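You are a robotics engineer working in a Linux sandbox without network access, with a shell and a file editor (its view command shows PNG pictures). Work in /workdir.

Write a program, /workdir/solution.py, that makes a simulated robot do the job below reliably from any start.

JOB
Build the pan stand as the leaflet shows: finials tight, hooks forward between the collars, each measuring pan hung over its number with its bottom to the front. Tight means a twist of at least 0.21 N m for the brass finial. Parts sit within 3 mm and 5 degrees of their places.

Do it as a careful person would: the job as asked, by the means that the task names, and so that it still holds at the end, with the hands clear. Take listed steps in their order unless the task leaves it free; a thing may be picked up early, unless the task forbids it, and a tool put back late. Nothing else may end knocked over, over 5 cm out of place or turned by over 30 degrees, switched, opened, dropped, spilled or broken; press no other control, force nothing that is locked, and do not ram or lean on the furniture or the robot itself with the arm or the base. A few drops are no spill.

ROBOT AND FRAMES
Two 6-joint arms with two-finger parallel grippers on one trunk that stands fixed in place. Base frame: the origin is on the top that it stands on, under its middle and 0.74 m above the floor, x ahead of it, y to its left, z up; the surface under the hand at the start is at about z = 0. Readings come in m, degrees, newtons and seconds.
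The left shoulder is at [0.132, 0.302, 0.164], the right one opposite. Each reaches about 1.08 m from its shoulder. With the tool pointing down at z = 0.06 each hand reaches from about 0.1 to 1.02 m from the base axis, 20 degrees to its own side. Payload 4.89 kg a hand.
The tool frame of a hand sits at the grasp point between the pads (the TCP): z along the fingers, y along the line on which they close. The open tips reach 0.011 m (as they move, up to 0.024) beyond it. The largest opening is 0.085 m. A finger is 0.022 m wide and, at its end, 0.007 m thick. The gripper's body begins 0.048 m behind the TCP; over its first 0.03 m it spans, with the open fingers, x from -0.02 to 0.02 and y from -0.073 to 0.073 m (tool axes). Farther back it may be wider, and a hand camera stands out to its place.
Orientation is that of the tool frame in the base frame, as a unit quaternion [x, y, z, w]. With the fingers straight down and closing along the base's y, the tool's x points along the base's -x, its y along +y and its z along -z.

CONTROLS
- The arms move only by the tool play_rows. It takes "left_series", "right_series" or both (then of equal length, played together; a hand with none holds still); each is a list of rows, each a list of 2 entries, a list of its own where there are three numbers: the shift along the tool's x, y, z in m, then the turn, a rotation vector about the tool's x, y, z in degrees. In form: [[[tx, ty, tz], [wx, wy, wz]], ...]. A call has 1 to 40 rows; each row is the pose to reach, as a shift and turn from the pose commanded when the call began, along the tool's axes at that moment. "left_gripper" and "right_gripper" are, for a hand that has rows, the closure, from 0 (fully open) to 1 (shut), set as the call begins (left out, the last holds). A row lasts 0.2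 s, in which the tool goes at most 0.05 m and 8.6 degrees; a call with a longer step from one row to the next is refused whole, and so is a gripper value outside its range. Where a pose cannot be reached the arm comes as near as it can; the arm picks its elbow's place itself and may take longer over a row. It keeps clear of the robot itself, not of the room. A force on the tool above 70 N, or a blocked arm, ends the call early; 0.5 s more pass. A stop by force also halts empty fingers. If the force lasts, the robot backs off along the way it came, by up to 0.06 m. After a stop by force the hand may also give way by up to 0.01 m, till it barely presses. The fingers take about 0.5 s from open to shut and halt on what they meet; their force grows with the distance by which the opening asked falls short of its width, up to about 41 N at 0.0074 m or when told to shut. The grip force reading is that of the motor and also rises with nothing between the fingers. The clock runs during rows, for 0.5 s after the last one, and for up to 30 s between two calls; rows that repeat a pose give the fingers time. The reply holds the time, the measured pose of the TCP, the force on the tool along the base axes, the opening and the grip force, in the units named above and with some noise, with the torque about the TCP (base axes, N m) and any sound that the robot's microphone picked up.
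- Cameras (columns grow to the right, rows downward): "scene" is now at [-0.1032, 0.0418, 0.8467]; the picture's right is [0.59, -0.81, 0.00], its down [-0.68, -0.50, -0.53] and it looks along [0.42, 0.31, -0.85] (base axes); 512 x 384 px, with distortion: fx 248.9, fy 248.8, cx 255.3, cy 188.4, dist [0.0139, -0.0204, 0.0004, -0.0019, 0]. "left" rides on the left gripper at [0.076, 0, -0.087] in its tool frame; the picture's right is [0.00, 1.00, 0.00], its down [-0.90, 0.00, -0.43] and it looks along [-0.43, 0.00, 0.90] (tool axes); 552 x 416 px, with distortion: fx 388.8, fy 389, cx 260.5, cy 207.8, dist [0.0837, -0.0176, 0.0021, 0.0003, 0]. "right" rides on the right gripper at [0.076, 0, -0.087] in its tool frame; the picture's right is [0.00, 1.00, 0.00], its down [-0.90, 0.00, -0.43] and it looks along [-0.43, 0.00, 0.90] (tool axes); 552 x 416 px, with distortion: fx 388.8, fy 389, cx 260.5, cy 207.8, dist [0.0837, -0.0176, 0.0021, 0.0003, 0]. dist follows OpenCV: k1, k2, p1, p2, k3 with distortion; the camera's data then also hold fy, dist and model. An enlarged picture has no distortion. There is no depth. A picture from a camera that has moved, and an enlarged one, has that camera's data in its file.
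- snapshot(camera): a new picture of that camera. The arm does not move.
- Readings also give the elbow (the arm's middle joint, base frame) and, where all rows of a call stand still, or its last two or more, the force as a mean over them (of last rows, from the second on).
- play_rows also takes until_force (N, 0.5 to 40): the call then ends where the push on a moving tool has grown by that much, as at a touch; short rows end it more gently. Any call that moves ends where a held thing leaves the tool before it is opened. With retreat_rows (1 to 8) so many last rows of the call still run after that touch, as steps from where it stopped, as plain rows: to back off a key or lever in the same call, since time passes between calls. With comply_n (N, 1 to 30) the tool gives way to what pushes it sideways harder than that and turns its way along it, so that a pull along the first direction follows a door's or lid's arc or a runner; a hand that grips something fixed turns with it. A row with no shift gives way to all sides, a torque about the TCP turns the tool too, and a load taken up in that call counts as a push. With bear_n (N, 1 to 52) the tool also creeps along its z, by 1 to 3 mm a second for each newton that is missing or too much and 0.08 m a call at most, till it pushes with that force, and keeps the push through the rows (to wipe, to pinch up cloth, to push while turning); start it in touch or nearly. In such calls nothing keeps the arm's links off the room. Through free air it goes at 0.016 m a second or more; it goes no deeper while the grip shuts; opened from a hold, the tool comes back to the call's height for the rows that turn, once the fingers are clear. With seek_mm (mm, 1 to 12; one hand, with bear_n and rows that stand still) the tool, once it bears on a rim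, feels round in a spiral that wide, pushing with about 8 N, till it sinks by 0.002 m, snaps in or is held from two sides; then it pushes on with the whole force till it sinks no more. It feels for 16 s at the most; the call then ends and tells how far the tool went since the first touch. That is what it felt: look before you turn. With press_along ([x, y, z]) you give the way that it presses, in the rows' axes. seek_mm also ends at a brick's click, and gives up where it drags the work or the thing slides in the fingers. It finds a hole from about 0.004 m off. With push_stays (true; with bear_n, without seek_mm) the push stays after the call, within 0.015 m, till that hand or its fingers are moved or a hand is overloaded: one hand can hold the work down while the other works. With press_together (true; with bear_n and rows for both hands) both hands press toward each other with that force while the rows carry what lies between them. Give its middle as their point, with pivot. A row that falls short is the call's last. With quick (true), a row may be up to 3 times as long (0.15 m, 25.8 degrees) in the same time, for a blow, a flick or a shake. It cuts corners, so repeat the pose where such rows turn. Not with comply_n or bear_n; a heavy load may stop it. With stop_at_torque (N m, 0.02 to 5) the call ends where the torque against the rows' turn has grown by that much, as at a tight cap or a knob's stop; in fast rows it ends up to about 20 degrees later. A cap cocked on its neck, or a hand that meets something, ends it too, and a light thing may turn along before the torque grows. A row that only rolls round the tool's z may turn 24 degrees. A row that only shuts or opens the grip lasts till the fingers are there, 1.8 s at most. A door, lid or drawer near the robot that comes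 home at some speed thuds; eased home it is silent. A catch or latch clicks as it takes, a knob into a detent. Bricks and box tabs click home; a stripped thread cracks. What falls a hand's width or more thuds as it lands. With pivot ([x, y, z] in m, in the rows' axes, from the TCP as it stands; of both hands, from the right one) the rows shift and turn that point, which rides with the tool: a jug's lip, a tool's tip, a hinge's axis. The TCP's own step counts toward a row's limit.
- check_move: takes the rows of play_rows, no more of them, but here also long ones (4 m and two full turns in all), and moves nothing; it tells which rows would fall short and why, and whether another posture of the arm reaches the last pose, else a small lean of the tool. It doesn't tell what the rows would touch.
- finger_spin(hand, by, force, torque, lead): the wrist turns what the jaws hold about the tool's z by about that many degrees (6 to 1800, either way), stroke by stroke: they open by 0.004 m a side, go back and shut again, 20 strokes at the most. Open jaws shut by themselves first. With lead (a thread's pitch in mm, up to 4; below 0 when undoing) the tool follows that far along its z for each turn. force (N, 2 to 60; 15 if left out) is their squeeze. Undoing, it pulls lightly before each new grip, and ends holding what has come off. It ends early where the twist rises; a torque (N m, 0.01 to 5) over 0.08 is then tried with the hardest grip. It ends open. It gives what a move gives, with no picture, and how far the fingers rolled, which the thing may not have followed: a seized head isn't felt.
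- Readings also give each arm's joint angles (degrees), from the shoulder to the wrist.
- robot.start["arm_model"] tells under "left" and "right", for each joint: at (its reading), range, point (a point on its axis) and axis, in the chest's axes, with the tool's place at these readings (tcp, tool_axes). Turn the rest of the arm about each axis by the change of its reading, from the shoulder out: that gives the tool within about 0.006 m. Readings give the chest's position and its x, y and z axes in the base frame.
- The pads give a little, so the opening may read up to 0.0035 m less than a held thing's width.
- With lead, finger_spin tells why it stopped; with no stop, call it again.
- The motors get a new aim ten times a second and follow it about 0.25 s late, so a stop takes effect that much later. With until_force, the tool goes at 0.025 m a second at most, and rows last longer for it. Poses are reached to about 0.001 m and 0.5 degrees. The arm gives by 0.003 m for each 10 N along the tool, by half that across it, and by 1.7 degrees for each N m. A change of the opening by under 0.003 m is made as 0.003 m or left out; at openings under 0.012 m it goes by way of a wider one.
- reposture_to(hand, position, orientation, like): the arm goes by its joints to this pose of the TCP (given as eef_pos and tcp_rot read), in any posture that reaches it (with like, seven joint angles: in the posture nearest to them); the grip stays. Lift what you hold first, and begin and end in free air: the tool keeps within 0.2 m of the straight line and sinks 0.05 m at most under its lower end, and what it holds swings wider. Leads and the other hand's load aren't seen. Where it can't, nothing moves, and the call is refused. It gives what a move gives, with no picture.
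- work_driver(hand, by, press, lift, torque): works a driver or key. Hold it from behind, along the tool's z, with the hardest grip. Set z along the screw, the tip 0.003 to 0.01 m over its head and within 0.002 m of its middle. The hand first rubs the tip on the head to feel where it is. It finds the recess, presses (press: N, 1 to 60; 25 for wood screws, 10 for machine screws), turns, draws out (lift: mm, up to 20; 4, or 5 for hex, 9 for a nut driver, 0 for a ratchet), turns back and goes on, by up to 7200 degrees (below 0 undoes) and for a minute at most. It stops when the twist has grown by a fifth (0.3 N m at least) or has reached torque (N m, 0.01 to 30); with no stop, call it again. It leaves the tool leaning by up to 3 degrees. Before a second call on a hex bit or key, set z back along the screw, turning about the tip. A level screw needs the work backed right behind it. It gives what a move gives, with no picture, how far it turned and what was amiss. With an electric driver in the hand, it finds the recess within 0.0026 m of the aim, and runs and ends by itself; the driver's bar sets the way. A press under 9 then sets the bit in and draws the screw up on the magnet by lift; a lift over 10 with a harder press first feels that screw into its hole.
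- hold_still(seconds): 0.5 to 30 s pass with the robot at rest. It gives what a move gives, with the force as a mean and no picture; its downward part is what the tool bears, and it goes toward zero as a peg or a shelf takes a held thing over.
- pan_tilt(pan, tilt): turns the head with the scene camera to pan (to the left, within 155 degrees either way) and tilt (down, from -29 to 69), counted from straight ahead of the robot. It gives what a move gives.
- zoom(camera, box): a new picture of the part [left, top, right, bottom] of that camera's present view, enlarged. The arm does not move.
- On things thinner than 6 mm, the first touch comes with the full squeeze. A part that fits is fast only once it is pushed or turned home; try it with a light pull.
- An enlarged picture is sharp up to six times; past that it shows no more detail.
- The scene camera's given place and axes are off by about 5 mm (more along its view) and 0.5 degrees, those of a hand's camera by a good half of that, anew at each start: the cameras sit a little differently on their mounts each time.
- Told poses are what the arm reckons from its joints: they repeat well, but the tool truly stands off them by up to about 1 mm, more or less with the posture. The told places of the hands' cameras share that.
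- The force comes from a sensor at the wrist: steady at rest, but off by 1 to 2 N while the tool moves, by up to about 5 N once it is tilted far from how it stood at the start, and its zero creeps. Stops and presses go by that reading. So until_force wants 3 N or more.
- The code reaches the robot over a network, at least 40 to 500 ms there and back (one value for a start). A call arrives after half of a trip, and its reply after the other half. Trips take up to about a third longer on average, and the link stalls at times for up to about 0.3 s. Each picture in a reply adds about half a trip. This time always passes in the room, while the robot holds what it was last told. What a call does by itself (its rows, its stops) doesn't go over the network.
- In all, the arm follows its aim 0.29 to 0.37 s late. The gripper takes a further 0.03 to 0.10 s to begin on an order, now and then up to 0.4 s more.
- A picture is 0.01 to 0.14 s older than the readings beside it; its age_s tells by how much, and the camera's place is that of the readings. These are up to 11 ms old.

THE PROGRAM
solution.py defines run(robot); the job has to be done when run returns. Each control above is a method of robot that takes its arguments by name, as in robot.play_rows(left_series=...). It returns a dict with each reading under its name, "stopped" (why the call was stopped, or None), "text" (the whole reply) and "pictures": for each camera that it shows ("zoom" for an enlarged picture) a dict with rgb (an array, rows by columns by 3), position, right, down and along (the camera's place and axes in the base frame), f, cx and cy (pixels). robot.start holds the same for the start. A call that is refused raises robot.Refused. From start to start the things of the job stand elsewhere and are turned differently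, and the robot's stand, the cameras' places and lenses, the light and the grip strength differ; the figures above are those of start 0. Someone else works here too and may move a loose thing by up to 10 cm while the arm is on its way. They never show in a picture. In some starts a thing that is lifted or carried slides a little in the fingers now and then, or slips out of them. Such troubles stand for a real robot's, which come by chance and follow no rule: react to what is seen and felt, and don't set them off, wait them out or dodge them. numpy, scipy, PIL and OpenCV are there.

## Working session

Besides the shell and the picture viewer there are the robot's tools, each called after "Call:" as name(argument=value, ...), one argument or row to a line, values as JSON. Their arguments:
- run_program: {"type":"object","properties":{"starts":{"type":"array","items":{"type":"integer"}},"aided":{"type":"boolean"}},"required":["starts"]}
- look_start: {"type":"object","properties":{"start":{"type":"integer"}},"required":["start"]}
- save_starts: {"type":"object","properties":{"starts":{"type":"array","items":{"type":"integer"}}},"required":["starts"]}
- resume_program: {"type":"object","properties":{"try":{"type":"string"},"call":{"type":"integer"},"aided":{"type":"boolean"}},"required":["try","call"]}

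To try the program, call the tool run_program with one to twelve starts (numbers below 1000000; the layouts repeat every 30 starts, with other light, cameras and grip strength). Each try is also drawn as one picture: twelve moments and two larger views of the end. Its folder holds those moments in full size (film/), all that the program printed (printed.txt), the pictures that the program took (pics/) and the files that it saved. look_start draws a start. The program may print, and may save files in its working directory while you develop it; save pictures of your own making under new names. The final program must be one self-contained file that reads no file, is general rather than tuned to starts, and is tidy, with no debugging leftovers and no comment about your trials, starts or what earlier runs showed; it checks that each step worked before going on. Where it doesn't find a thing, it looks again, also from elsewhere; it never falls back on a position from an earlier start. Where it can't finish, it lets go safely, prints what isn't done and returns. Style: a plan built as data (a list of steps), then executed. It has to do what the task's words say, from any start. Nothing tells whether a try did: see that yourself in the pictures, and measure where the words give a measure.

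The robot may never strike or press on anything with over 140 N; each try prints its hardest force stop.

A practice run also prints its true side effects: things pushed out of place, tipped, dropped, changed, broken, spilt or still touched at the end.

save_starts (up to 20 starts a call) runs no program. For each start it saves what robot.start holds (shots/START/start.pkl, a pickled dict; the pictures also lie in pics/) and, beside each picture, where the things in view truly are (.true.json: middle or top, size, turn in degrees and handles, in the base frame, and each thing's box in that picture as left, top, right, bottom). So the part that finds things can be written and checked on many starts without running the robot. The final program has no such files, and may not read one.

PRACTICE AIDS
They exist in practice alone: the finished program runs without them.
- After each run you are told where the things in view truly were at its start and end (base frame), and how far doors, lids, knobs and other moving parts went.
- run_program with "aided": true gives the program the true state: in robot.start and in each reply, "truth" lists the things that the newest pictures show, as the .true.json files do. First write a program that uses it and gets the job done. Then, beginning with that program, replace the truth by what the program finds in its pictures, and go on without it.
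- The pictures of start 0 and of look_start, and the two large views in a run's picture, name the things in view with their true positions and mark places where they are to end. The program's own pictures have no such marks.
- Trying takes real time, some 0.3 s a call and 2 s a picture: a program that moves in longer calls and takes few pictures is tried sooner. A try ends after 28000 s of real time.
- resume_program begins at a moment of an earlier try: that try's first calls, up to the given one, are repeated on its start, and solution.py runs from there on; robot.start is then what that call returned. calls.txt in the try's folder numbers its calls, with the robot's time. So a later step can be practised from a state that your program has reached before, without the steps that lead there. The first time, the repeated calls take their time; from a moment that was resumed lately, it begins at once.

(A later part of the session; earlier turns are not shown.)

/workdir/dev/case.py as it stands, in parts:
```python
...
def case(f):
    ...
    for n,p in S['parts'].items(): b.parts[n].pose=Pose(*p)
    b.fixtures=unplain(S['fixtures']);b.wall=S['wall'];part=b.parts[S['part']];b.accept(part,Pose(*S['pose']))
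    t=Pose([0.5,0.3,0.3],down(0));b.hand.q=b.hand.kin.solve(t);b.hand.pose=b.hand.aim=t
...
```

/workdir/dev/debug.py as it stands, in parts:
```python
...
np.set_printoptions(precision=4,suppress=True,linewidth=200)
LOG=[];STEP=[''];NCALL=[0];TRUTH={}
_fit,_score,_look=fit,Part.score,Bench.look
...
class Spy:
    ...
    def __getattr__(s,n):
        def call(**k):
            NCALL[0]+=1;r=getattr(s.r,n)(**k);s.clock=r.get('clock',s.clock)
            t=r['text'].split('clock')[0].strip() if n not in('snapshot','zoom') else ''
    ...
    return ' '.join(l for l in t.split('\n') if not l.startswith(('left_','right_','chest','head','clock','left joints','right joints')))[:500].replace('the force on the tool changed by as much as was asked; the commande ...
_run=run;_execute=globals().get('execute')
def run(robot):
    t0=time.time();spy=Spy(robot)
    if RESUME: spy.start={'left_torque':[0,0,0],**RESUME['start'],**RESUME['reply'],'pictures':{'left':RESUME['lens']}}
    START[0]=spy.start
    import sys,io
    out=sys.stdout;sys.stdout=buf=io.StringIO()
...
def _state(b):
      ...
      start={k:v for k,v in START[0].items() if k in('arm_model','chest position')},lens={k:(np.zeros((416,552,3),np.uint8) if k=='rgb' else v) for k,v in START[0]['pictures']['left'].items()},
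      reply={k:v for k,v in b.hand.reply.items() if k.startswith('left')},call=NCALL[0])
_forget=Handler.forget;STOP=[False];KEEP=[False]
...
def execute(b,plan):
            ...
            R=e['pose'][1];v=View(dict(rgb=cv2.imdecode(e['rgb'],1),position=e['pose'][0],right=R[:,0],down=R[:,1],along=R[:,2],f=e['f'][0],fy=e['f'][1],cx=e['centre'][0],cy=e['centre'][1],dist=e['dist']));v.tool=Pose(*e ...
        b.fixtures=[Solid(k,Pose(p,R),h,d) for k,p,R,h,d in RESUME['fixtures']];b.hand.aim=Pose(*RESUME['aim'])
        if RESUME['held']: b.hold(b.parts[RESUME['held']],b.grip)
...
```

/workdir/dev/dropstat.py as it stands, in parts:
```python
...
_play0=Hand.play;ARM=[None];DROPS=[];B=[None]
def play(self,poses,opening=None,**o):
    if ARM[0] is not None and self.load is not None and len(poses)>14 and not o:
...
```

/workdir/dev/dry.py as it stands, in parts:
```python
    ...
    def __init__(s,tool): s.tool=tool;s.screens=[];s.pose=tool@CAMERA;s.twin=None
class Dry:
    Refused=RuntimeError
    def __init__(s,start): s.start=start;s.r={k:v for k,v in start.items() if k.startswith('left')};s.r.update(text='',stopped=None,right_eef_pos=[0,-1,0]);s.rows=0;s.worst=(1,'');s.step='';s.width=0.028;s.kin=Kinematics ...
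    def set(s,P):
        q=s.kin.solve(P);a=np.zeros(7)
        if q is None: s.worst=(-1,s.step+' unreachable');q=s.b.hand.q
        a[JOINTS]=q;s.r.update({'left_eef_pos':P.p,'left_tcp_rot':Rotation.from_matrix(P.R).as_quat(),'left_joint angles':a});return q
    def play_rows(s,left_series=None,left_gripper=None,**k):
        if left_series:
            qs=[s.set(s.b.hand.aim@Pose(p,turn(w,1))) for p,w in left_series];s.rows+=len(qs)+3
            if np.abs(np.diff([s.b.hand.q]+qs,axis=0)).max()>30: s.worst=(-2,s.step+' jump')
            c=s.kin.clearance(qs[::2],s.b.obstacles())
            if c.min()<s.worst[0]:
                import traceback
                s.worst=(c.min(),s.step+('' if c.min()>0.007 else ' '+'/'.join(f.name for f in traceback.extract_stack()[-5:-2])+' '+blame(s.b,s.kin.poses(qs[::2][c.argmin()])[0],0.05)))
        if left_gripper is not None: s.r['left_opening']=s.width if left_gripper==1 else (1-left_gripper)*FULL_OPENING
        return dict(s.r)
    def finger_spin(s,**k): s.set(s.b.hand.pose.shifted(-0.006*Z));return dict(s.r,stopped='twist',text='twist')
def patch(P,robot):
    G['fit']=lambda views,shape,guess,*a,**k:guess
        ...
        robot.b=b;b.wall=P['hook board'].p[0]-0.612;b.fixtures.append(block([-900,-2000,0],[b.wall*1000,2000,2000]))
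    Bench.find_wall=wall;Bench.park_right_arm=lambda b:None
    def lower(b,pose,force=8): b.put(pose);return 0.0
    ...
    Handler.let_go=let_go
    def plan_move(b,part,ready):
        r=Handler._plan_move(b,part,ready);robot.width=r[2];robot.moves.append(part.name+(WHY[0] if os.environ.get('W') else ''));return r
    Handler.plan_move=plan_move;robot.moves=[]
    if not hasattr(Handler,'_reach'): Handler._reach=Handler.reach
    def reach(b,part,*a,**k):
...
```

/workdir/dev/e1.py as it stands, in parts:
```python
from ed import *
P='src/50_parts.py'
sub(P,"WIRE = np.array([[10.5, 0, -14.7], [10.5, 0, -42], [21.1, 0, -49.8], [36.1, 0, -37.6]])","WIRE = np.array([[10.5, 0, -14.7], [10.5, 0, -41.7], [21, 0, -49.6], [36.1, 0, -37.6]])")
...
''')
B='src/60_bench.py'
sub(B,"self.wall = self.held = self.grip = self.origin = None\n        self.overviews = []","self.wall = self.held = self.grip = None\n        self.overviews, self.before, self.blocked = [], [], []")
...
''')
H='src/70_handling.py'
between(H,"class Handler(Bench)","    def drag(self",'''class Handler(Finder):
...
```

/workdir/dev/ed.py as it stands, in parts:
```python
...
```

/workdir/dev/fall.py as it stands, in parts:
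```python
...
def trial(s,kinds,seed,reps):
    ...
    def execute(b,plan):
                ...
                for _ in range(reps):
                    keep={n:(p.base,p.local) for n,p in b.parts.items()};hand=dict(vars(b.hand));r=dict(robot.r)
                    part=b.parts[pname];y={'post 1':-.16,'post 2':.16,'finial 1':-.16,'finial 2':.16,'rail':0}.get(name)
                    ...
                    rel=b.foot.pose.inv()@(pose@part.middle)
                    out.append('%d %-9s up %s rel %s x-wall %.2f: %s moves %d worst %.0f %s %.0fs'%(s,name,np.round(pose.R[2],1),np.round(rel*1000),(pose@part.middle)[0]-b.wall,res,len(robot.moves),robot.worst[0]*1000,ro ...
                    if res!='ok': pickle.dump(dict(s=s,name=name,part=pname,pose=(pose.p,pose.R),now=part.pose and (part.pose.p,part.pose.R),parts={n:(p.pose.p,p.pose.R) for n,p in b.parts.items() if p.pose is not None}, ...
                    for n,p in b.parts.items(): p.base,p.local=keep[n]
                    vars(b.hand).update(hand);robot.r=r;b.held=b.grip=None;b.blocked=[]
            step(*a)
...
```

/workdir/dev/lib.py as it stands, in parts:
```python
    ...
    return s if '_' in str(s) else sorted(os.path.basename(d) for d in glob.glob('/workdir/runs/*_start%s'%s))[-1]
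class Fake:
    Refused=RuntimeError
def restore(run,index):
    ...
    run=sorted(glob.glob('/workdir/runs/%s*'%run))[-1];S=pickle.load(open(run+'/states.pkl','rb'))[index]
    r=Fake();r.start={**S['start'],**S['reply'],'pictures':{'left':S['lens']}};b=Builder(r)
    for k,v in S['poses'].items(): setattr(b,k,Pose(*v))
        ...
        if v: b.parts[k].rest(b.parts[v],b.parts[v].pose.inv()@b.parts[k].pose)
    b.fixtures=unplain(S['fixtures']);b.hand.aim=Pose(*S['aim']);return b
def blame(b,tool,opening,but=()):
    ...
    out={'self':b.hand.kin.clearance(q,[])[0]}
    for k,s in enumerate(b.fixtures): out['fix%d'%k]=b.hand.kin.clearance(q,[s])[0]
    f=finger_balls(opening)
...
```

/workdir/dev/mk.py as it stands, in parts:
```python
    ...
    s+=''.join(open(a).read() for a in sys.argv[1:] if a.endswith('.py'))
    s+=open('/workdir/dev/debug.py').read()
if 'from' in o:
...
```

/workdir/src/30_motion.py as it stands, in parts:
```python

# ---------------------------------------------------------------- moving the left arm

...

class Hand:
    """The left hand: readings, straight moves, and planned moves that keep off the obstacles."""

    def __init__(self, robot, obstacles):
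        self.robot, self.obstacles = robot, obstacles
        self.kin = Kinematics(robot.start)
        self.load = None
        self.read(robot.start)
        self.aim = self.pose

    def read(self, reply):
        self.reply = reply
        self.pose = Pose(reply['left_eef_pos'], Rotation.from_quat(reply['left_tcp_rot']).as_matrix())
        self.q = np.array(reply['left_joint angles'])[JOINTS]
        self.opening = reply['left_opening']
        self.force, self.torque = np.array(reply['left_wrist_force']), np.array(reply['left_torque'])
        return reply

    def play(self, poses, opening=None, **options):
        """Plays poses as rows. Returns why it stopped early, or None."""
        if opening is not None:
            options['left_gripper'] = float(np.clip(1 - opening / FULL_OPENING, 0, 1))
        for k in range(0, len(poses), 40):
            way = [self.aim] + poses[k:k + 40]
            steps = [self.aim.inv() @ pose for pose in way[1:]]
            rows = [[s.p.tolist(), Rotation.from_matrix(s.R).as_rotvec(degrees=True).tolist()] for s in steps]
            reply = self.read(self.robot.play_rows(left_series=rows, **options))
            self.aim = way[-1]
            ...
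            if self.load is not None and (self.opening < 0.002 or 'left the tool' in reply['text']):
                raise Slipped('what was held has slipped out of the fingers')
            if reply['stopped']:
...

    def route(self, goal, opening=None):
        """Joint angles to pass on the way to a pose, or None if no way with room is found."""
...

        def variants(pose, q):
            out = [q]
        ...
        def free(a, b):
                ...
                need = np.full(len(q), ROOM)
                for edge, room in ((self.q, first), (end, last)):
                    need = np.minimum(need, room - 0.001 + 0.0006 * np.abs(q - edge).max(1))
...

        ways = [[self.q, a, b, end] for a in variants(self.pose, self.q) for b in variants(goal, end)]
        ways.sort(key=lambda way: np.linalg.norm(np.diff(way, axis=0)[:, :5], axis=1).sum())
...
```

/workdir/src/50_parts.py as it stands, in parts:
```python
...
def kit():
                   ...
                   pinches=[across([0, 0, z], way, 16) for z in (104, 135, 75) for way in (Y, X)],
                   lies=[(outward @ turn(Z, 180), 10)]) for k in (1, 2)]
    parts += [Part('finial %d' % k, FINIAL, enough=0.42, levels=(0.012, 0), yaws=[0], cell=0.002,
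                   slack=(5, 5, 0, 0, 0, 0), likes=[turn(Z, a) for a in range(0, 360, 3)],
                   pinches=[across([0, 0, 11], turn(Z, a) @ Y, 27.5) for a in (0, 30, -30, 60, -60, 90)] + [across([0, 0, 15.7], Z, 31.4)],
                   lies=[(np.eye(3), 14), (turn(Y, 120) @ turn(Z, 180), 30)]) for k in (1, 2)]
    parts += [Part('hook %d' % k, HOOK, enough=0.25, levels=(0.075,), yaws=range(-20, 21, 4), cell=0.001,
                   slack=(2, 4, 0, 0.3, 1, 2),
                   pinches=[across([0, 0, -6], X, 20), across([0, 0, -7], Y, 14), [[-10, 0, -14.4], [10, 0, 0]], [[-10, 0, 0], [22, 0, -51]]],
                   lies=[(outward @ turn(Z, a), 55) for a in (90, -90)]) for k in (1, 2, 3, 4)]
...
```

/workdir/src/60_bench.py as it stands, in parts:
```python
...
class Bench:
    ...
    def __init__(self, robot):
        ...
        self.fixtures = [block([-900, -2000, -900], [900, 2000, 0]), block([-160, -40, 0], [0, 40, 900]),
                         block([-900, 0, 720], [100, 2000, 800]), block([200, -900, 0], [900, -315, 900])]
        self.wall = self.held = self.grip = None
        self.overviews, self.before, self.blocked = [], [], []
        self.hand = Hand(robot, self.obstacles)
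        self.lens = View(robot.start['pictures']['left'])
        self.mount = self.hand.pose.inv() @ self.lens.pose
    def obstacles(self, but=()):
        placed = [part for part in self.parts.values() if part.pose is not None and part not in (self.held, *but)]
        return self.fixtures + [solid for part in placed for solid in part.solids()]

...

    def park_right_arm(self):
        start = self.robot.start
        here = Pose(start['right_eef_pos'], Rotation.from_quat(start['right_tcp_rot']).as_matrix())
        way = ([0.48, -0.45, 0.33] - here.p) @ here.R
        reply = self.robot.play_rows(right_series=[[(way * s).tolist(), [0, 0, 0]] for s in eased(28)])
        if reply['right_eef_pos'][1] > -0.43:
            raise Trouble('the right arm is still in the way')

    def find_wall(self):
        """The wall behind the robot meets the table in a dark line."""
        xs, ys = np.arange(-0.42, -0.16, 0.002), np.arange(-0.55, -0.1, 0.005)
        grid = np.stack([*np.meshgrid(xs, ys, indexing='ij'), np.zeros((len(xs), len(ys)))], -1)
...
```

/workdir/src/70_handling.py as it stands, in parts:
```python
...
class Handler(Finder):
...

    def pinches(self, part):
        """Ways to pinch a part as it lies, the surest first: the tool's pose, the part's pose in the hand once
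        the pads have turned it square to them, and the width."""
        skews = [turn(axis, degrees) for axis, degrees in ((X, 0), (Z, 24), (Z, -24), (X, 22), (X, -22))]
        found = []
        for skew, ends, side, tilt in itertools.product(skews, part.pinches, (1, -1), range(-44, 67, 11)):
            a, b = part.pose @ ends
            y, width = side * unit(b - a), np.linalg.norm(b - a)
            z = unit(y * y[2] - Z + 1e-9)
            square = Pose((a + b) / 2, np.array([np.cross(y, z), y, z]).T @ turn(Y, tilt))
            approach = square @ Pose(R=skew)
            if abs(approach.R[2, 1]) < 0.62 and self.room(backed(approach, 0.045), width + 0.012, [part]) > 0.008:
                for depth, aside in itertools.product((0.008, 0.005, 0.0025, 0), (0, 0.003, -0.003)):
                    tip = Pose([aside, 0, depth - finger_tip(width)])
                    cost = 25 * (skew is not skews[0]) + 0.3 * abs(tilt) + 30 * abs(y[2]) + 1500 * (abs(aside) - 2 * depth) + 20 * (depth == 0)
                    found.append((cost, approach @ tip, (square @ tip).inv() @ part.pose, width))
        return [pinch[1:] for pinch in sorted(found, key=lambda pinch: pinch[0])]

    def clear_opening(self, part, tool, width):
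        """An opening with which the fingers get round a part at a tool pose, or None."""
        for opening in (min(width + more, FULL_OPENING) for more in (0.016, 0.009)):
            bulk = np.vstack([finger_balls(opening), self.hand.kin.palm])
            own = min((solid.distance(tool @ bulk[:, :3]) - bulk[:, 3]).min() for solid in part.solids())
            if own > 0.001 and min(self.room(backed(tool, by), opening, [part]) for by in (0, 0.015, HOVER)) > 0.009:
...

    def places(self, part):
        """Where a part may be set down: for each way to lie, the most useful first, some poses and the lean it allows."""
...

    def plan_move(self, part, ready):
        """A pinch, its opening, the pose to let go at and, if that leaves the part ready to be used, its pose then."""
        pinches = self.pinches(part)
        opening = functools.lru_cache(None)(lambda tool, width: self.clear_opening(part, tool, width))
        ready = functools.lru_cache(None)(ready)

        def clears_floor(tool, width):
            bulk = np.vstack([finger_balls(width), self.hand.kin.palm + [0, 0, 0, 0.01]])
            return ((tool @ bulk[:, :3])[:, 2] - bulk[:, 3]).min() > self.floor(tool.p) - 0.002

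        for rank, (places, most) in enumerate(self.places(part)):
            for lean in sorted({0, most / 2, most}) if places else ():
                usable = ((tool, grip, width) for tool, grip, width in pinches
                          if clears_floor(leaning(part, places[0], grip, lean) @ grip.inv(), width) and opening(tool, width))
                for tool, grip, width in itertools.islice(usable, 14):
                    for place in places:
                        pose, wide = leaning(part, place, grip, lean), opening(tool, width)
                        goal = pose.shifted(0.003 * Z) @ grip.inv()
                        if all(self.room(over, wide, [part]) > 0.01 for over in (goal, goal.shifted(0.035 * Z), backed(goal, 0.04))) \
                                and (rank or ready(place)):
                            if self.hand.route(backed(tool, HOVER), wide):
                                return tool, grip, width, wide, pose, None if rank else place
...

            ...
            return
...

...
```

```bash
cd /workdir/dev; cat > /tmp/e.py <<'EOF'
from ed import *
sub('30_motion',"moving the left arm","moving an arm")
between('30_motion','class Hand:','    def play(','''class Hand:
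    """One hand: readings, straight moves, and planned moves that keep off the obstacles."""

    def __init__(self, robot, name, home, obstacles):
        self.robot, self.name, self.home, self.obstacles = robot, name, home, obstacles
        self.kin = Kinematics(robot.start, name)
        self.load = None
        self.read(robot.start)
        self.aim = self.pose

    def read(self, reply):
        own = {key.split('_', 1)[1]: np.array(value) for key, value in reply.items() if key.startswith(self.name + '_')}
        self.pose = Pose(own['eef_pos'], Rotation.from_quat(own['tcp_rot']).as_matrix())
        self.q, self.opening = own['joint angles'][JOINTS], float(own['opening'])
        self.force, self.torque = own['wrist_force'], own['torque']
        return reply

    def solids(self):
        """A box round each link of the arm as it stands."""
        at, radius, link_of = self.kin.bulk(self.q, finger_balls(FULL_OPENING))
        low, high = (1000 * (at[0] + side * radius[:, None]) for side in (-1, 1))
        return [block(low[link_of == k].min(0), high[link_of == k].max(0)) for k in range(6)]

''')
sub('30_motion',"options['left_gripper']","options[self.name + '_gripper']")
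sub('30_motion',"self.robot.play_rows(left_series=rows, **options)","self.robot.play_rows(**{self.name + '_series': rows}, **options)")
sub('30_motion',"""                raise Slipped(""","""                self.load = None
                raise Slipped(""")
between('30_motion','    def route(','        def variants','''    def route(self, goal, opening=None, start=None, load=None):
        """Joint angles to pass on the way to a pose (from here or a start), or None if no way with room is found."""
        begin, end = self.q if start is None else self.kin.solve(start), self.kin.solve(goal)
        if begin is None or end is None:
            return None
        bulk = [finger_balls(self.opening if opening is None else opening), self.load, load]
        obstacles, bulk = self.obstacles(), np.vstack([rows for rows in bulk if rows is not None])
        first, last = self.kin.clearance([begin, end], obstacles, bulk)
        if last < 0.002:
            return None

''')
sub('30_motion',"for edge, room in ((self.q, first), (end, last)):","for edge, room in ((begin, first), (end, last)):")
sub('30_motion',"ways = [[self.q, a, b, end] for a in variants(self.pose, self.q) for b in variants(goal, end)]","ways = [[begin, a, b, end] for a, b in itertools.product(variants(start or self.pose, begin), variants(goal, end))]")

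sub('60_bench','''                         block([-900, 0, 720], [100, 2000, 800]), block([200, -900, 0], [900, -315, 900])]''','''                         block([-900, 0, 720], [100, 2000, 800])]''')
sub('60_bench','''        self.overviews, self.before, self.blocked = [], [], []
        self.hand = Hand(robot, self.obstacles)
''','''        self.overviews, self.before, self.blocked, self.idle = [], [], [], []
        self.hand = Hand(robot, 'left', Pose([0.48, 0.9, 0.33], down(45)), self.obstacles)
        self.other = Hand(robot, 'right', Pose([0.48, -0.45, 0.33], down(0)), self.obstacles)
''')
sub('60_bench',"return self.fixtures + [solid","return self.fixtures + self.idle + [solid")
between('60_bench','    def park_right_arm','    def find_wall','''    def park_right_arm(self):
        if self.other.line(self.other.home, 0.16):
            raise Trouble('the right arm is still in the way')
        self.idle = self.other.solids()

    def change_hands(self):
        """Parks the hand at work and lets the other one take over."""
        self.hand.go(self.hand.home, opening=FULL_OPENING)
        self.hand, self.other, self.idle = self.other, self.hand, self.hand.solids()

''')

between('70_handling','    def pinches(','    def places(','''    def pinches(self, part):
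        """Ways to pinch a part as it lies. Each has a cost, the pose of the finger tips, that pose once the pads
        have turned the part square to them, and the width."""
        skews = [turn(axis, degrees) for axis, degrees in ((X, 0), (Z, 24), (Z, -24), (X, 22), (X, -22))]
        for skew, ends, side, tilt in itertools.product(skews, part.pinches, (1, -1), range(-55, 67, 11)):
            a, b = part.pose @ ends
            y, width = side * unit(b - a), np.linalg.norm(b - a)
            z = unit(y * y[2] - Z + 1e-9)
            square = Pose((a + b) / 2, np.array([np.cross(y, z), y, z]).T @ turn(Y, tilt))
            approach = square @ Pose(R=skew)
            if abs(approach.R[2, 1]) < 0.62 and self.room(backed(approach, 0.05), width + 0.012, [part]) > 0.008:
                yield 25 * (skew is not skews[0]) + 0.3 * abs(tilt) + 30 * abs(y[2]), approach, square, width

    def clear_opening(self, part, tool, width):
        """An opening with which the fingers get round a part at a tool pose, or None."""
        for opening in (min(width + more, FULL_OPENING) for more in (0.016, 0.009)):
            bulk = np.vstack([finger_balls(opening), self.hand.kin.palm])
            own = min((solid.distance(tool @ bulk[:, :3]) - bulk[:, 3]).min() for solid in part.solids())
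            if own > 0.001 and all(self.room(backed(tool, by), opening, [part]) > 0.009 for by in (0, 0.015, HOVER)):
                return opening
        return None

''')
between('70_handling','    def plan_move(','    def drag(','''    def plan_move(self, part, ready):
        """A pinch, its opening, the way up, the pose to let go at and, if the part is then ready, its pose then."""
        hand, pinches, ready = self.hand, list(self.pinches(part)), functools.lru_cache(None)(ready)

        @functools.lru_cache(None)
        def opening_at(approach, width, aside, depth):
            return self.clear_opening(part, approach @ Pose([aside, 0, depth - finger_tip(width)]), width)

        def holds(place, lean):
            """The pinches with room to take the part and, as far as the floor goes, to set it down."""
            def strain(pinch):
                tilt = angle(place.R @ part.pose.R.T @ pinch[2].R[:, 2], -Z) - lean
                return pinch[0] + 0.3 * max(tilt, 0) + max(tilt - 50, 0)

            for _, approach, square, width in sorted(pinches, key=strain):
                bulk = np.vstack([finger_balls(width), hand.kin.palm + [0, 0, 0, 0.01]])
                for depth, aside in itertools.product((0.008, 0.005, 0.0025, 0), (0, 0.003, -0.003)):
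                    tip = Pose([aside, 0, depth - finger_tip(width)])
                    grip = (square @ tip).inv() @ part.pose
                    there = leaning(part, place, grip, lean) @ grip.inv()
                    if ((there @ bulk[:, :3])[:, 2] - bulk[:, 3]).min() > self.floor(place.p) - 0.002 \\
                            and opening_at(approach, width, aside, depth):
                        yield approach @ tip, grip, width, opening_at(approach, width, aside, depth)
                        break

        def carries(tool, grip, width, opening, pose):
            """The pose to lift the part to, if there is a way to the pinch and from it to a pose."""
            load, lying = np.vstack([solid.bulk() for solid in part.solids(grip)]), part.pose
            if not hand.route(backed(tool, HOVER), opening):
                return None
            part.pose = None
            lifts = (tool.shifted(0.035 * Z), backed(tool, 0.04).shifted(0.012 * Z), tool.shifted([0.04, 0, 0.012]))
            lift = next((lift for lift in lifts if self.room(lift, width) > 0.009
                         and hand.route(pose.shifted(0.035 * Z) @ grip.inv(), width, lift, load)), None)
            part.pose = lying
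            return lift

        for rank, (places, most) in enumerate(self.places(part)):
            for lean in sorted({0, most / 2, most}) if places else ():
                for tool, grip, width, opening in itertools.islice(holds(places[0], lean), 8):
                    for place in places:
                        pose = leaning(part, place, grip, lean)
                        goal = pose.shifted(0.003 * Z) @ grip.inv()
                        if all(self.room(over, opening, [part]) > 0.01 for over in (goal, goal.shifted(0.035 * Z), backed(goal, 0.04))) \\
                                and (rank or ready(place)):
                            lift = carries(tool, grip, width, opening, pose)
                            if lift:
                                return tool, grip, width, opening, lift, pose, None if rank else place
                            break
        return None

    def move(self, part, tool, grip, width, opening, lift, pose, place):
        """Carries out a planned move, and returns where to look for the part unless its pose is known."""
        hand = self.hand
        print('   move', hand.name, part.name, part.pose, 'tool', tool, 'to', pose, 'tool', pose @ grip.inv(), width, place)
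        hand.go(backed(tool, HOVER), opening=opening)
        if not self.close_in(tool):
            return None
        part.origin = part.pose
        if hand.grip(0) < 0.5 * width:
            self.blocked.append(tool)
            self.let_go(opening)
            return part.pose @ part.middle
        self.hold(part, grip)
        hand.line(tool.shifted(0.008 * Z), 0.04)
        hand.line(lift, 0.04)
        hand.go(pose.shifted(0.035 * Z) @ grip.inv(), 0.12)
        self.set_down(pose)
        self.let_go(opening)
        part.pose = place or pose
        return None if place else pose @ part.middle

    def fetch(self, part):
        """Lets the other hand bring a part into the open."""
        self.change_hands()
        try:
            plan = self.plan_move(part, lambda pose: False)
            if plan is None:
                raise Trouble('there is no room to take the %s' % part.name)
            return self.move(part, *plan)
        finally:
            if self.hand.load is not None:
                self.put_back()
            self.change_hands()

    def rearrange(self, part, ready):
        """Picks a part up any way and sets it down in the open, turned as far as one move can toward how it is needed."""
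        plan = self.plan_move(part, ready)
        hint = self.move(part, *plan) if plan else self.fetch(part)
        if hint is not None:
            self.locate(part, hint)

''')
sub('50_parts',"""[[-10, 0, -14.4], [10, 0, 0]], [[-10, 0, 0], [22, 0, -51]]],""","""[[-10, 0, -14.4], [10, 0, 0]]]
                   + [[[x, 0, 0], [22, 0, -51]] for x in (-10, 10)],""")
sub('dev/dry.py',"Kinematics(start)","Kinematics(start,'left')")
EOF
PYTHONPATH=. python3 /tmp/e.py; grep -n "reply\b" ../src/*.py | grep -v "30_motion"; grep -n "hand.reply" *.py | grep -v "^e1" | cut -c1-80
```

```text
../src/80_job.py:245:        reply = hand.read(self.robot.finger_spin(hand='left', by=by, force=15, torque=TIGHT, lead=float(np.copysign(PITCH, by))))
../src/80_job.py:247:        return 'twist' in (reply['stopped'] or '')
debug.py:76:      reply={k:v for k,v in b.hand.reply.items() if k.startswith('le
```

```bash
cd /workdir/dev; cat > /tmp/e.py <<'EOF'
from ed import *
between('dev/dry.py','class Dry:','def patch(','''class Dry:
    Refused=RuntimeError
    def __init__(s,start): s.start=start;s.r={k:v for k,v in start.items() if k.startswith(('left','right'))};s.r.update(text='',stopped=None);s.rows=0;s.worst=(1,'');s.step='';s.width=0.028
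    def set(s,hand,P):
        q=hand.kin.solve(P);a=np.zeros(7);n=hand.name
        if q is None: s.worst=(-1,s.step+' unreachable');q=hand.q
        a[JOINTS]=q;s.r.update({n+'_eef_pos':P.p,n+'_tcp_rot':Rotation.from_matrix(P.R).as_quat(),n+'_joint angles':a});return q
    def play_rows(s,**k):
        hand=s.b.hand if s.b.hand.name+'_series' in k else s.b.other;rows,g=k[hand.name+'_series'],k.get(hand.name+'_gripper')
        qs=[s.set(hand,hand.aim@Pose(p,turn(w,1))) for p,w in rows];s.rows+=len(qs)+3
        if np.abs(np.diff([hand.q]+qs,axis=0)).max()>30: s.worst=(-2,s.step+' jump')
        c=hand.kin.clearance(qs[::2],s.b.obstacles())
        if c.min()<s.worst[0] and hand is s.b.hand:
            import traceback
            s.worst=(c.min(),s.step+('' if c.min()>0.007 else ' '+'/'.join(f.name for f in traceback.extract_stack()[-5:-2])+' '+blame(s.b,hand.kin.poses(qs[::2][c.argmin()])[0],0.05)))
        if g is not None: s.r[hand.name+'_opening']=s.width if g==1 else (1-g)*FULL_OPENING
        return dict(s.r)
    def finger_spin(s,**k): s.set(s.b.hand,s.b.hand.pose.shifted(-0.006*Z));return dict(s.r,stopped='twist',text='twist')
''')
sub('dev/dry.py',";Bench.park_right_arm=lambda b:None","")
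sub('dev/dry.py',"""r=Handler._plan_move(b,part,ready);robot.width=r[2];robot.moves.append(part.name+(WHY[0] if os.environ.get('W') else ''));return r""","""r=Handler._plan_move(b,part,ready)
        if r: robot.width=r[2];robot.moves.append(b.hand.name[0].upper()+part.name+(WHY[0] if os.environ.get('W') else ''))
        return r""")
sub('dev/fall.py',"hand=dict(vars(b.hand));r=dict(robot.r)","hands=[(h,dict(vars(h))) for h in (b.hand,b.other)];idle=b.idle;r=dict(robot.r)")
sub('dev/fall.py',"vars(b.hand).update(hand);","[vars(h).update(d) for h,d in hands];b.hand,b.other,b.idle=hands[0][0],hands[1][0],idle;")
sub('dev/fall.py',"moves %d worst","moves %s worst");sub('dev/fall.py',"len(robot.moves)","''.join(m[0] for m in robot.moves)")
sub('dev/debug.py',"reply={k:v for k,v in b.hand.reply.items() if k.startswith('left')}","reply=dict(READ)")
sub('dev/debug.py',"s.clock=r.get('clock',s.clock)","s.clock=r.get('clock',s.clock);READ.update({k:v for k,v in r.items() if k.startswith(('left_','right_'))})")
sub('dev/debug.py',"LOG=[];STEP","READ={};LOG=[];STEP")
sub('dev/debug.py',"    START[0]=spy.start\n","    START[0]=spy.start;READ.update({k:v for k,v in spy.start.items() if k.startswith(('left_','right_'))})\n")
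sub('dev/debug.py',"{'left_torque':[0,0,0],**RESUME['start']","{'left_torque':[0,0,0],**PARKED,**RESUME['start']")
sub('dev/debug.py',"_run=run;","PARKED={'right_eef_pos':[0.48,-0.45,0.33],'right_tcp_rot':[0,1,0,0],'right_joint angles':[-22.6,-7.8,0,99.5,91.7,90,-22.6],'right_opening':0.0853,'right_wrist_force':[0,0,0],'right_torque':[0,0,0]}\n_run=run;")
sub('dev/debug.py',"b.hand.aim=Pose(*RESUME['aim'])","b.hand.aim=Pose(*RESUME['aim']);b.idle=b.other.solids()")
sub('dev/lib.py',"r.start={**S['start']","r.start={'left_torque':[0,0,0],**PARKED,**S['start']")
sub('dev/lib.py',"class Fake:","PARKED={'right_eef_pos':[0.48,-0.45,0.33],'right_tcp_rot':[0,1,0,0],'right_joint angles':[-22.6,-7.8,0,99.5,91.7,90,-22.6],'right_opening':0.0853,'right_wrist_force':[0,0,0],'right_torque':[0,0,0]}\nclass Fake:")
sub('dev/lib.py',"b.hand.aim=Pose(*S['aim']);return b","b.hand.aim=Pose(*S['aim']);b.idle=b.other.solids();return b")
sub('dev/lib.py',"enumerate(b.fixtures)","enumerate(b.fixtures+b.idle)")
EOF
PYTHONPATH=. python3 /tmp/e.py; cat > t.py <<'EOF'
from layouts import *
r=Fake();r.start=pickle.load(open('/workdir/shots/0/start.pkl','rb'));b=Builder(r)
for h in (b.hand,b.other):
    h.q=h.kin.solve(h.home);print(h.q)
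    for s in h.solids(): print('   ',s.pose.p-s.half,s.pose.p+s.half)
EOF
python3 t.py
```

```text
[-60.945  18.029  71.406  89.435  90.    -15.945]
    [-0.006  0.354 -0.022] [0.126 0.486 0.25 ]
    [0.047 0.28  0.1  ] [0.294 0.518 0.618]
    [0.077 0.402 0.506] [0.386 0.94  0.638]
    [0.249 0.765 0.525] [0.479 0.935 0.619]
    [0.373 0.745 0.437] [0.526 0.946 0.637]
    [0.391 0.811 0.319] [0.539 0.959 0.51 ]
[-22.646 -12.611 103.594  90.982  90.    -22.646]
    [-0.006 -0.486 -0.022] [ 0.126 -0.354  0.25 ]
    [-0.023 -0.43   0.1  ] [ 0.184 -0.207  0.629]
    [-0.081 -0.595  0.506] [ 0.405 -0.187  0.641]
    [ 0.281 -0.602  0.525] [ 0.435 -0.364  0.619]
    [ 0.319 -0.496  0.437] [ 0.526 -0.356  0.637]
    [ 0.373 -0.528  0.319] [ 0.52  -0.372  0.51 ]
```

```bash
cd /workdir/dev; cat > /tmp/e.py <<'EOF'
from ed import *
between('30_motion','    def solids(','    def play(','''    def solids(self):
        """Some boxes round the arm as it stands."""
        at, radius, _ = self.kin.bulk(self.q, [0, 0, -0.02, 0.07])
        corners = 1000 * np.hstack([at[0] - radius[:, None], at[0] + radius[:, None]])
        return [block(rows[:, :3].min(0), rows[:, 3:].max(0)) for rows in np.array_split(corners, 12)]

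''')
EOF
PYTHONPATH=. python3 /tmp/e.py; sed -i 's/\[-22.6,-7.8,0,99.5,91.7,90,-22.6\]/[-22.6,-12.6,0,103.6,91,90,-22.6]/' lib.py debug.py; python3 t.py | tail -n 13
export OMP_NUM_THREADS=1; (timeout 570 python3 -W ignore fall.py post,rail,fin,hook,pan 1 0 10 > /tmp/f1.txt 2>&1 & timeout 570 python3 -W ignore fall.py post,rail,fin,hook,pan 1 25 2 > /tmp/f2.txt 2>&1; wait); cat /tmp/f1.txt /tmp/f2.txt | cut -c1-170
```

```text
[-22.646 -12.611 103.594  90.982  90.    -22.646]
    [-0.006 -0.486 -0.022] [ 0.159 -0.272  0.25 ]
    [ 0.037 -0.37   0.1  ] [ 0.184 -0.212  0.342]
    [-0.009 -0.329  0.274] [ 0.13  -0.212  0.565]
    [-0.081 -0.431  0.497] [ 0.093 -0.187  0.641]
    [-0.039 -0.503  0.531] [ 0.216 -0.345  0.622]
    [ 0.156 -0.595  0.506] [ 0.405 -0.427  0.638]
    [ 0.273 -0.602  0.506] [ 0.435 -0.364  0.638]
    [ 0.319 -0.496  0.526] [ 0.526 -0.356  0.637]
    [ 0.435 -0.495  0.403] [ 0.525 -0.405  0.61 ]
    [ 0.44  -0.525  0.374] [ 0.52  -0.41   0.455]
    [ 0.412 -0.464  0.374] [ 0.502 -0.375  0.474]
    [ 0.373 -0.52   0.28 ] [ 0.55  -0.38   0.456]
0 post 1    up [-1.  0. -0.] rel [ -19. -291.   20.] x-wall 0.57: the fingers did not get round the post 1 moves LLLLLLL worst 10  67s #1
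0 post 2    up [-0.  1. -0.] rel [ 95. -29.  20.] x-wall 0.68: ok moves L worst 16  8s
0 rail      up [ 1.  0. -0.] rel [37. -7. 30.] x-wall 0.62: ok moves L worst 10  3s
0 finial 1  up [ 0.8  0.1 -0.6] rel [ 112. -157.   22.] x-wall 0.70: ok moves LL worst 9  9s
0 finial 2  up [ 0.8  0.1 -0.6] rel [-28. 209.  10.] x-wall 0.56: ok moves LL worst 14  9s
0 hook 1    up [-0.  1.  0.] rel [  12. -247.   19.] x-wall 0.60: ok moves RL worst 9  25s
0 hook 2    up [ 0. -1.  0.] rel [ 45. -46.  28.] x-wall 0.63: ok moves L worst 10  3s
0 hook 3    up [0. 1. 0.] rel [-23. -26.  28.] x-wall 0.56: ok moves LL worst 7  rearrange/move/line hook 3 7, foot 22 12s
0 hook 4    up [-0.  1.  0.] rel [  21. -134.   28.] x-wall 0.61: ok moves LL worst 10  8s
0 25 ml pan up [-0.1  1.  -0. ] rel [-6. 23. 37.] x-wall 0.58: ok moves L worst 13  5s
0 40 ml pan up [ 0. -0.  1.] rel [ 19. -46.  35.] x-wall 0.60: ok moves L worst 10  7s
0 60 ml pan up [-0.2  1.  -0. ] rel [-28.  56.  41.] x-wall 0.56: ok moves LL worst 5  rearrange/move/line f 60 ml pan -1, hook 1 5 55s
0 80 ml pan up [-0.2  1.   0. ] rel [ 85. 303.  34.] x-wall 0.67: ok moves L worst 12  6s
10 post 1    up [ 0. -1. -0.] rel [   5. -237.   20.] x-wall 0.61: the fingers did not get round the post 1 moves LLLLLLL worst 11  59s #1
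10 post 2    up [ 0. -1. -0.] rel [ -16. -234.   20.] x-wall 0.58: ok moves L worst 12  4s
10 rail      up [1. 0. 0.] rel [35. -2. 30.] x-wall 0.62: ok moves L worst 16  3s
10 finial 1  up [ 0.8 -0.1 -0.6] rel [ 101. -421.   22.] x-wall 0.72: ok moves LL worst 15  10s
10 finial 2  up [ 0.8 -0.1 -0.6] rel [  34. -202.   10.] x-wall 0.63: there is no room to take the finial 2 moves  worst 44  43s #5
10 hook 1    up [ 0. -1.  0.] rel [  16. -323.   19.] x-wall 0.62: ok moves LL worst 13  9s
10 hook 2    up [-0.  0. -1.] rel [12. 17. 46.] x-wall 0.59: ok moves LL worst 9  7s
10 hook 3    up [ 0.8 -0.   0.6] rel [  10. -297.   23.] x-wall 0.62: ok moves LL worst 23  9s
10 hook 4    up [0. 1. 0.] rel [-25. -68.  28.] x-wall 0.56: there is no room to take the hook 1 moves  worst 18  10s #9
10 25 ml pan up [-0.1  1.  -0. ] rel [-7. 19. 37.] x-wall 0.57: ok moves L worst 9  10s
10 40 ml pan up [-0.  0. -1.] rel [ 19. -17.  35.] x-wall 0.60: ok moves LL worst 14  16s
10 60 ml pan up [ 0.  0. -1.] rel [-29. 108.  38.] x-wall 0.54: ok moves LL worst 11  14s
10 80 ml pan up [-0.  0. -1.] rel [ 68. 231.  29.] x-wall 0.63: ok moves L worst 16  10s
25 post 1    up [ 1. -0. -0.] rel [ -38. -247.   20.] x-wall 0.57: the fingers did not get round the post 1 moves LLLLLLL worst 12  62s #1
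25 post 2    up [-1. -0. -0.] rel [ -43. -337.   20.] x-wall 0.57: ok moves L worst 16  7s
25 rail      up [0. 0. 1.] rel [10. 13. 30.] x-wall 0.59: ok moves L worst 3  rearrange/move/go post 2 3 4s
25 finial 1  up [-0.8  0.1 -0.6] rel [  58. -347.   22.] x-wall 0.67: ok moves LL worst 13  9s
25 finial 2  up [ 1.  -0.2 -0. ] rel [ 3. 63. 34.] x-wall 0.58: ok moves LL worst 10  7s
25 hook 1    up [-0.  0. -1.] rel [ 31. -79.  46.] x-wall 0.62: ok moves LL worst 10  7s
25 hook 2    up [-0. -1.  0.] rel [  15. -283.   19.] x-wall 0.62: ok moves LL worst 13  7s
25 hook 3    up [0. 1. 0.] rel [-36. -24.  28.] x-wall 0.55: ok moves L worst 16  4s
25 hook 4    up [ 1. -0. -0.] rel [ -36. -347.   34.] x-wall 0.58: ok moves LL worst 10  15s
25 25 ml pan up [ 0. -0.  1.] rel [-12.  92.  33.] x-wall 0.56: ok moves L worst 18  10s
25 40 ml pan up [ 0. -0.  1.] rel [129. 349.  26.] x-wall 0.68: ok moves  worst 17  0s
25 60 ml pan up [-0.2 -1.  -0. ] rel [ -9. 280.  31.] x-wall 0.55: ok moves L worst 12  5s
25 80 ml pan up [-0.  0. -1.] rel [146. 250.  29.] x-wall 0.71: ok moves L worst 15  12s
2 post 1    up [-1.  0.  0.] rel [-169. -274.    8.] x-wall 0.44: the fingers did not get round the post 1 moves RLLLLLL worst 8  115s #1
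2 post 2    up [-0. -1. -0.] rel [ -5. -35.  30.] x-wall 0.57: ok moves L worst 17  3s
2 rail      up [ 0.  0. -1.] rel [185. -38.   9.] x-wall 0.76: ok moves L worst 10  3s
2 finial 1  up [-0.8 -0.1 -0.6] rel [  42. -145.   31.] x-wall 0.63: ok moves LL worst 10  7s
2 finial 2  up [ 0.8 -0.1 -0.6] rel [74. -1. 10.] x-wall 0.64: ok moves LL worst 11  21s
2 hook 1    up [1. 0. 0.] rel [  76. -405.   34.] x-wall 0.71: ok moves L worst 9  4s
2 hook 2    up [-0. -1.  0.] rel [  40. -152.   28.] x-wall 0.63: ok moves LL worst 13  9s
2 hook 3    up [ 1. -0.  0.] rel [  50. -445.   34.] x-wall 0.69: ok moves LL worst 14  11s
2 hook 4    up [-0.8 -0.  -0.5] rel [13. 45. 32.] x-wall 0.57: ok moves LL worst 9  7s
2 25 ml pan up [-0.1 -1.   0. ] rel [ 16. -23.  37.] x-wall 0.59: ok moves L worst 8  5s
2 40 ml pan up [-0. -0. -1.] rel [-40.  47.  35.] x-wall 0.52: ok moves LL worst 8  12s
2 60 ml pan up [-0.2  1.  -0. ] rel [ -7. 298.  31.] x-wall 0.51: ok moves L worst 13  5s
2 80 ml pan up [ 0. -0. -1.] rel [194. 298.  29.] x-wall 0.71: ok moves L worst 12  12s
```

```bash
cd /workdir/dev; cat > /tmp/e.py <<'EOF'
from ed import *
sub('80_job',"""(Pose([0, 0, 0.135], down(180, tilt)) @ Pose([0, 0, depth - 0.023]), 0.034) for depth in (-0.001, -0.003) for tilt in (-50, -42, -58)]""","""(Pose([0, 0, 0.118], down(0, tilt)) @ Pose([0, 0, -back]), 0.034) for back in (0.022, 0.025) for tilt in (60, 52, 68)]""")
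sub('50_parts',"lies=[(outward @ turn(Z, 180), 10)]","lies=[(outward.T, 10)]")
sub('dev/case.py',"b.wall=S['wall']","b.other.q=b.other.kin.solve(b.other.home);b.other.pose=b.other.aim=b.other.home;b.idle=b.other.solids();b.wall=S['wall']")
EOF
PYTHONPATH=. python3 /tmp/e.py; cat >> case.py <<'EOF'
def swap(b):
    h=b.hand;h.q=h.kin.solve(h.home);h.pose=h.aim=h.home;b.hand,b.other,b.idle=b.other,h,h.solids()
def why(b,part,n=4):
    import collections
    room=b.room;b.room=lambda *a:1;allp=list(b.pinches(part));del b.room;ok=list(b.pinches(part));print(b.hand.name,len(allp),'pinches,',len(ok),'with arm room')
    if not ok:
        r=sorted(allp,key=lambda p:-b.room(backed(p[1],0.05),p[3]+0.012,[part]))
        for c,a,s,w in r[:n]: print('   z',a.R[:,2],'y',a.R[:,1],w,blame(b,backed(a,0.05),w+0.012,[part]))
    out=[]
    for c,a,s,w in ok:
        best=None
        for depth,aside,op in itertools.product((0.008,0.005,0.0025,0),(0,.003,-.003),(w+0.016,w+0.009)):
            T=a@Pose([aside,0,depth-finger_tip(w)]);bulk=np.vstack([finger_balls(op),b.hand.kin.palm])
            own=min((so.distance(T@bulk[:,:3])-bulk[:,3]).min() for so in part.solids());by=min((0,0.015,HOVER),key=lambda by:b.room(backed(T,by),op,[part]))
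            m=min(b.room(backed(T,by),op,[part])-0.009,own-0.001)
            if best is None or m>best[0]: best=(m,own,by,T,op,depth,w)
        out.append(best)
    for m,own,by,T,op,depth,w in sorted(out,key=lambda o:-o[0])[:n]: print('   margin %.1f own %.1f by %.3f depth %.4f w %.3f'%(m*1000,own*1000,by,depth,w),'z',T.R[:,2],'y',T.R[:,1],blame(b,backed(T,by),op,[part]),bool(b.hand.route(backed(T,HOVER),op)))
if __name__=='__main__':
    for c in sys.argv[1:]:
        b,part,S=case(c);print(c,part.name,part.pose@part.middle,'foot',b.foot.pose);why(b,part);swap(b);why(b,part)
EOF
python3 -W ignore case.py 10_10_5 10_10_9 | cut -c1-200
```

```text
10_10_5 finial 2 [0.404 0.217 0.01 ] foot [353. 415.   0.] mm [5. 0. 0.] deg
left 522 pinches, 127 with arm room
   margin -0.2 own 4.1 by 0.000 depth 0.0000 w 0.027 z [-0.399  0.103 -0.911] y [-0.882  0.227  0.412] f foot 9, post 1 11 True
   margin -0.2 own 4.1 by 0.000 depth 0.0000 w 0.027 z [-0.399  0.103 -0.911] y [ 0.882 -0.227 -0.412] f foot 9, post 1 10 True
   margin -0.3 own 4.1 by 0.000 depth 0.0000 w 0.028 z [-0.507 -0.102 -0.856] y [-0.772 -0.388  0.503] f foot 9, f rail board 21 True
   margin -0.3 own 4.1 by 0.000 depth 0.0000 w 0.028 z [-0.507 -0.102 -0.856] y [ 0.772  0.388 -0.503] f foot 9, f rail board 21 True
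right 522 pinches, 115 with arm room
   margin -0.2 own 4.1 by 0.000 depth 0.0000 w 0.027 z [-0.399  0.103 -0.911] y [-0.882  0.227  0.412] f foot 9, post 1 11 True
   margin -0.2 own 4.1 by 0.000 depth 0.0000 w 0.027 z [-0.399  0.103 -0.911] y [ 0.882 -0.227 -0.412] f foot 9, post 1 10 True
   margin -0.3 own 4.1 by 0.000 depth 0.0000 w 0.028 z [-0.507 -0.102 -0.856] y [-0.772 -0.388  0.503] f foot 9, f rail board 21 True
   margin -0.3 own 4.1 by 0.000 depth 0.0000 w 0.028 z [-0.507 -0.102 -0.856] y [ 0.772  0.388 -0.503] f foot 9, f rail board 21 True
10_10_9 hook 1 [0.335 0.345 0.028] foot [353. 415.   0.] mm [5. 0. 0.] deg
left 480 pinches, 39 with arm room
   margin -0.9 own 8.3 by 0.060 depth 0.0050 w 0.025 z [ 0.129  0.141 -0.982] y [-0.946  0.313 -0.079] fix3 8, hook 4 9 False
   margin -3.6 own 8.7 by 0.000 depth 0.0025 w 0.025 z [ 0.129  0.141 -0.982] y [-0.413  0.908  0.076] post 1 5, hook 4 13 False
   margin -3.8 own 5.8 by 0.000 depth 0.0000 w 0.020 z [ 0.442  0.6   -0.667] y [-0.894  0.359 -0.269] f foot 3, post 1 9 False
   margin -5.8 own 7.8 by 0.000 depth 0.0050 w 0.025 z [ 0.251  0.278 -0.927] y [-0.428  0.891  0.151] f foot 0, post 1 12 False
right 480 pinches, 8 with arm room
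   margin -9.7 own 4.7 by 0.000 depth 0.0000 w 0.052 z [-0.862  0.303 -0.407] y [ 0.333  0.943 -0.002] f foot -4, post 1 -1 True
   margin -14.2 own 11.9 by 0.000 depth 0.0000 w 0.052 z [-0.656  0.229 -0.719] y [-0.028 -0.959 -0.28 ] f foot -13, post 1 -2 True
   margin -14.8 own 10.7 by 0.000 depth 0.0000 w 0.060 z [-0.829  0.176 -0.531] y [ 0.333  0.918 -0.217] f foot -14, post 1 -1 True
   margin -16.3 own 10.7 by 0.000 depth 0.0000 w 0.060 z [-0.738  0.104 -0.666] y [-0.37  -0.889  0.271] f foot -17, post 1 6 True
```

```bash
cd /workdir/dev; cat > /tmp/e.py <<'EOF'
from ed import *
between('70_handling','    def clear_opening(','    def places(','''    def clear_opening(self, part, tool, width):
        """An opening with which the fingers get round a part at a tool pose, or None."""
        def gap(opening):
            bulk = np.vstack([finger_balls(opening), self.hand.kin.palm])
            return min((solid.distance(tool @ bulk[:, :3]) - bulk[:, 3]).min() for solid in part.solids())

        for opening in (min(width + more, FULL_OPENING) for more in (0.016, 0.009, 0.006)) if gap(width) > -0.003 else ():
            if gap(opening) > 0.001 and all(self.room(backed(tool, by), opening, [part]) > 0.009 for by in (0, 0.015, HOVER)):
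                return opening
        return None

''')
sub('50_parts',"""+ [across([0, 0, 15.7], Z, 31.4)],""","""
                   + [across([0, 0, 15.7], Z, 31.4), across([0, 0, 26], Y, 15.4)],""")
sub('50_parts',"""60, -60, 90)] 
""","""60, -60, 90)]
""")
EOF
PYTHONPATH=. python3 /tmp/e.py; cat > dropstat.py <<'EOF'

# dev only: lets parts fall on their way, to practise the recovery
import pickle
_play0=Hand.play;ARM=[None];DICE=[None];FALLEN=set();KINDS=('fini','hook','ml p');SHARE=0.5
def play(self,poses,opening=None,**o):
    if ARM[0] is not None and self.load is not None and len(poses)>8 and not o:
        if ARM[0]<len(poses)-2:
            k=int(ARM[0])+1;ARM[0]=None;rest=(poses[k:]+[poses[-1]]*8)[:8]
            _play0(self,poses[:k]);_play0(self,rest[:2],opening=min(self.opening+0.008,FULL_OPENING));_play0(self,rest[2:5],opening=0)
        else: ARM[0]=max(ARM[0]-len(poses),0)
    return _play0(self,poses,opening,**o)
Hand.play=play
_take0=Handler.take
def take(b,part,*a,**k):
    _take0(b,part,*a,**k);ARM[0]=None
    if DICE[0] is None: DICE[0]=np.random.default_rng(int(abs(b.hand.pose.p[0])*1e6))
    if any(k in part.name for k in KINDS) and STEP[0] not in FALLEN:
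        FALLEN.add(STEP[0])
        if DICE[0].uniform()<SHARE: ARM[0]=DICE[0].uniform(0,65)
Handler.take=take
EOF
python3 mk.py dropstat.py; cat notes.sh
```

```text
#!/bin/bash
# notes.sh RUNPREFIX [from pattern]
for d in $(ls -d /workdir/runs/$1*); do echo "--- $(basename $d)"; sed -n "/${2:-==}/,\$p" $d/notes.txt | grep -v '^  File\|^    [a-z~^][a-z~^_.]*[(. ~^]\|^       \|^Traceback' | cut -c1-${3:-220}; done
```

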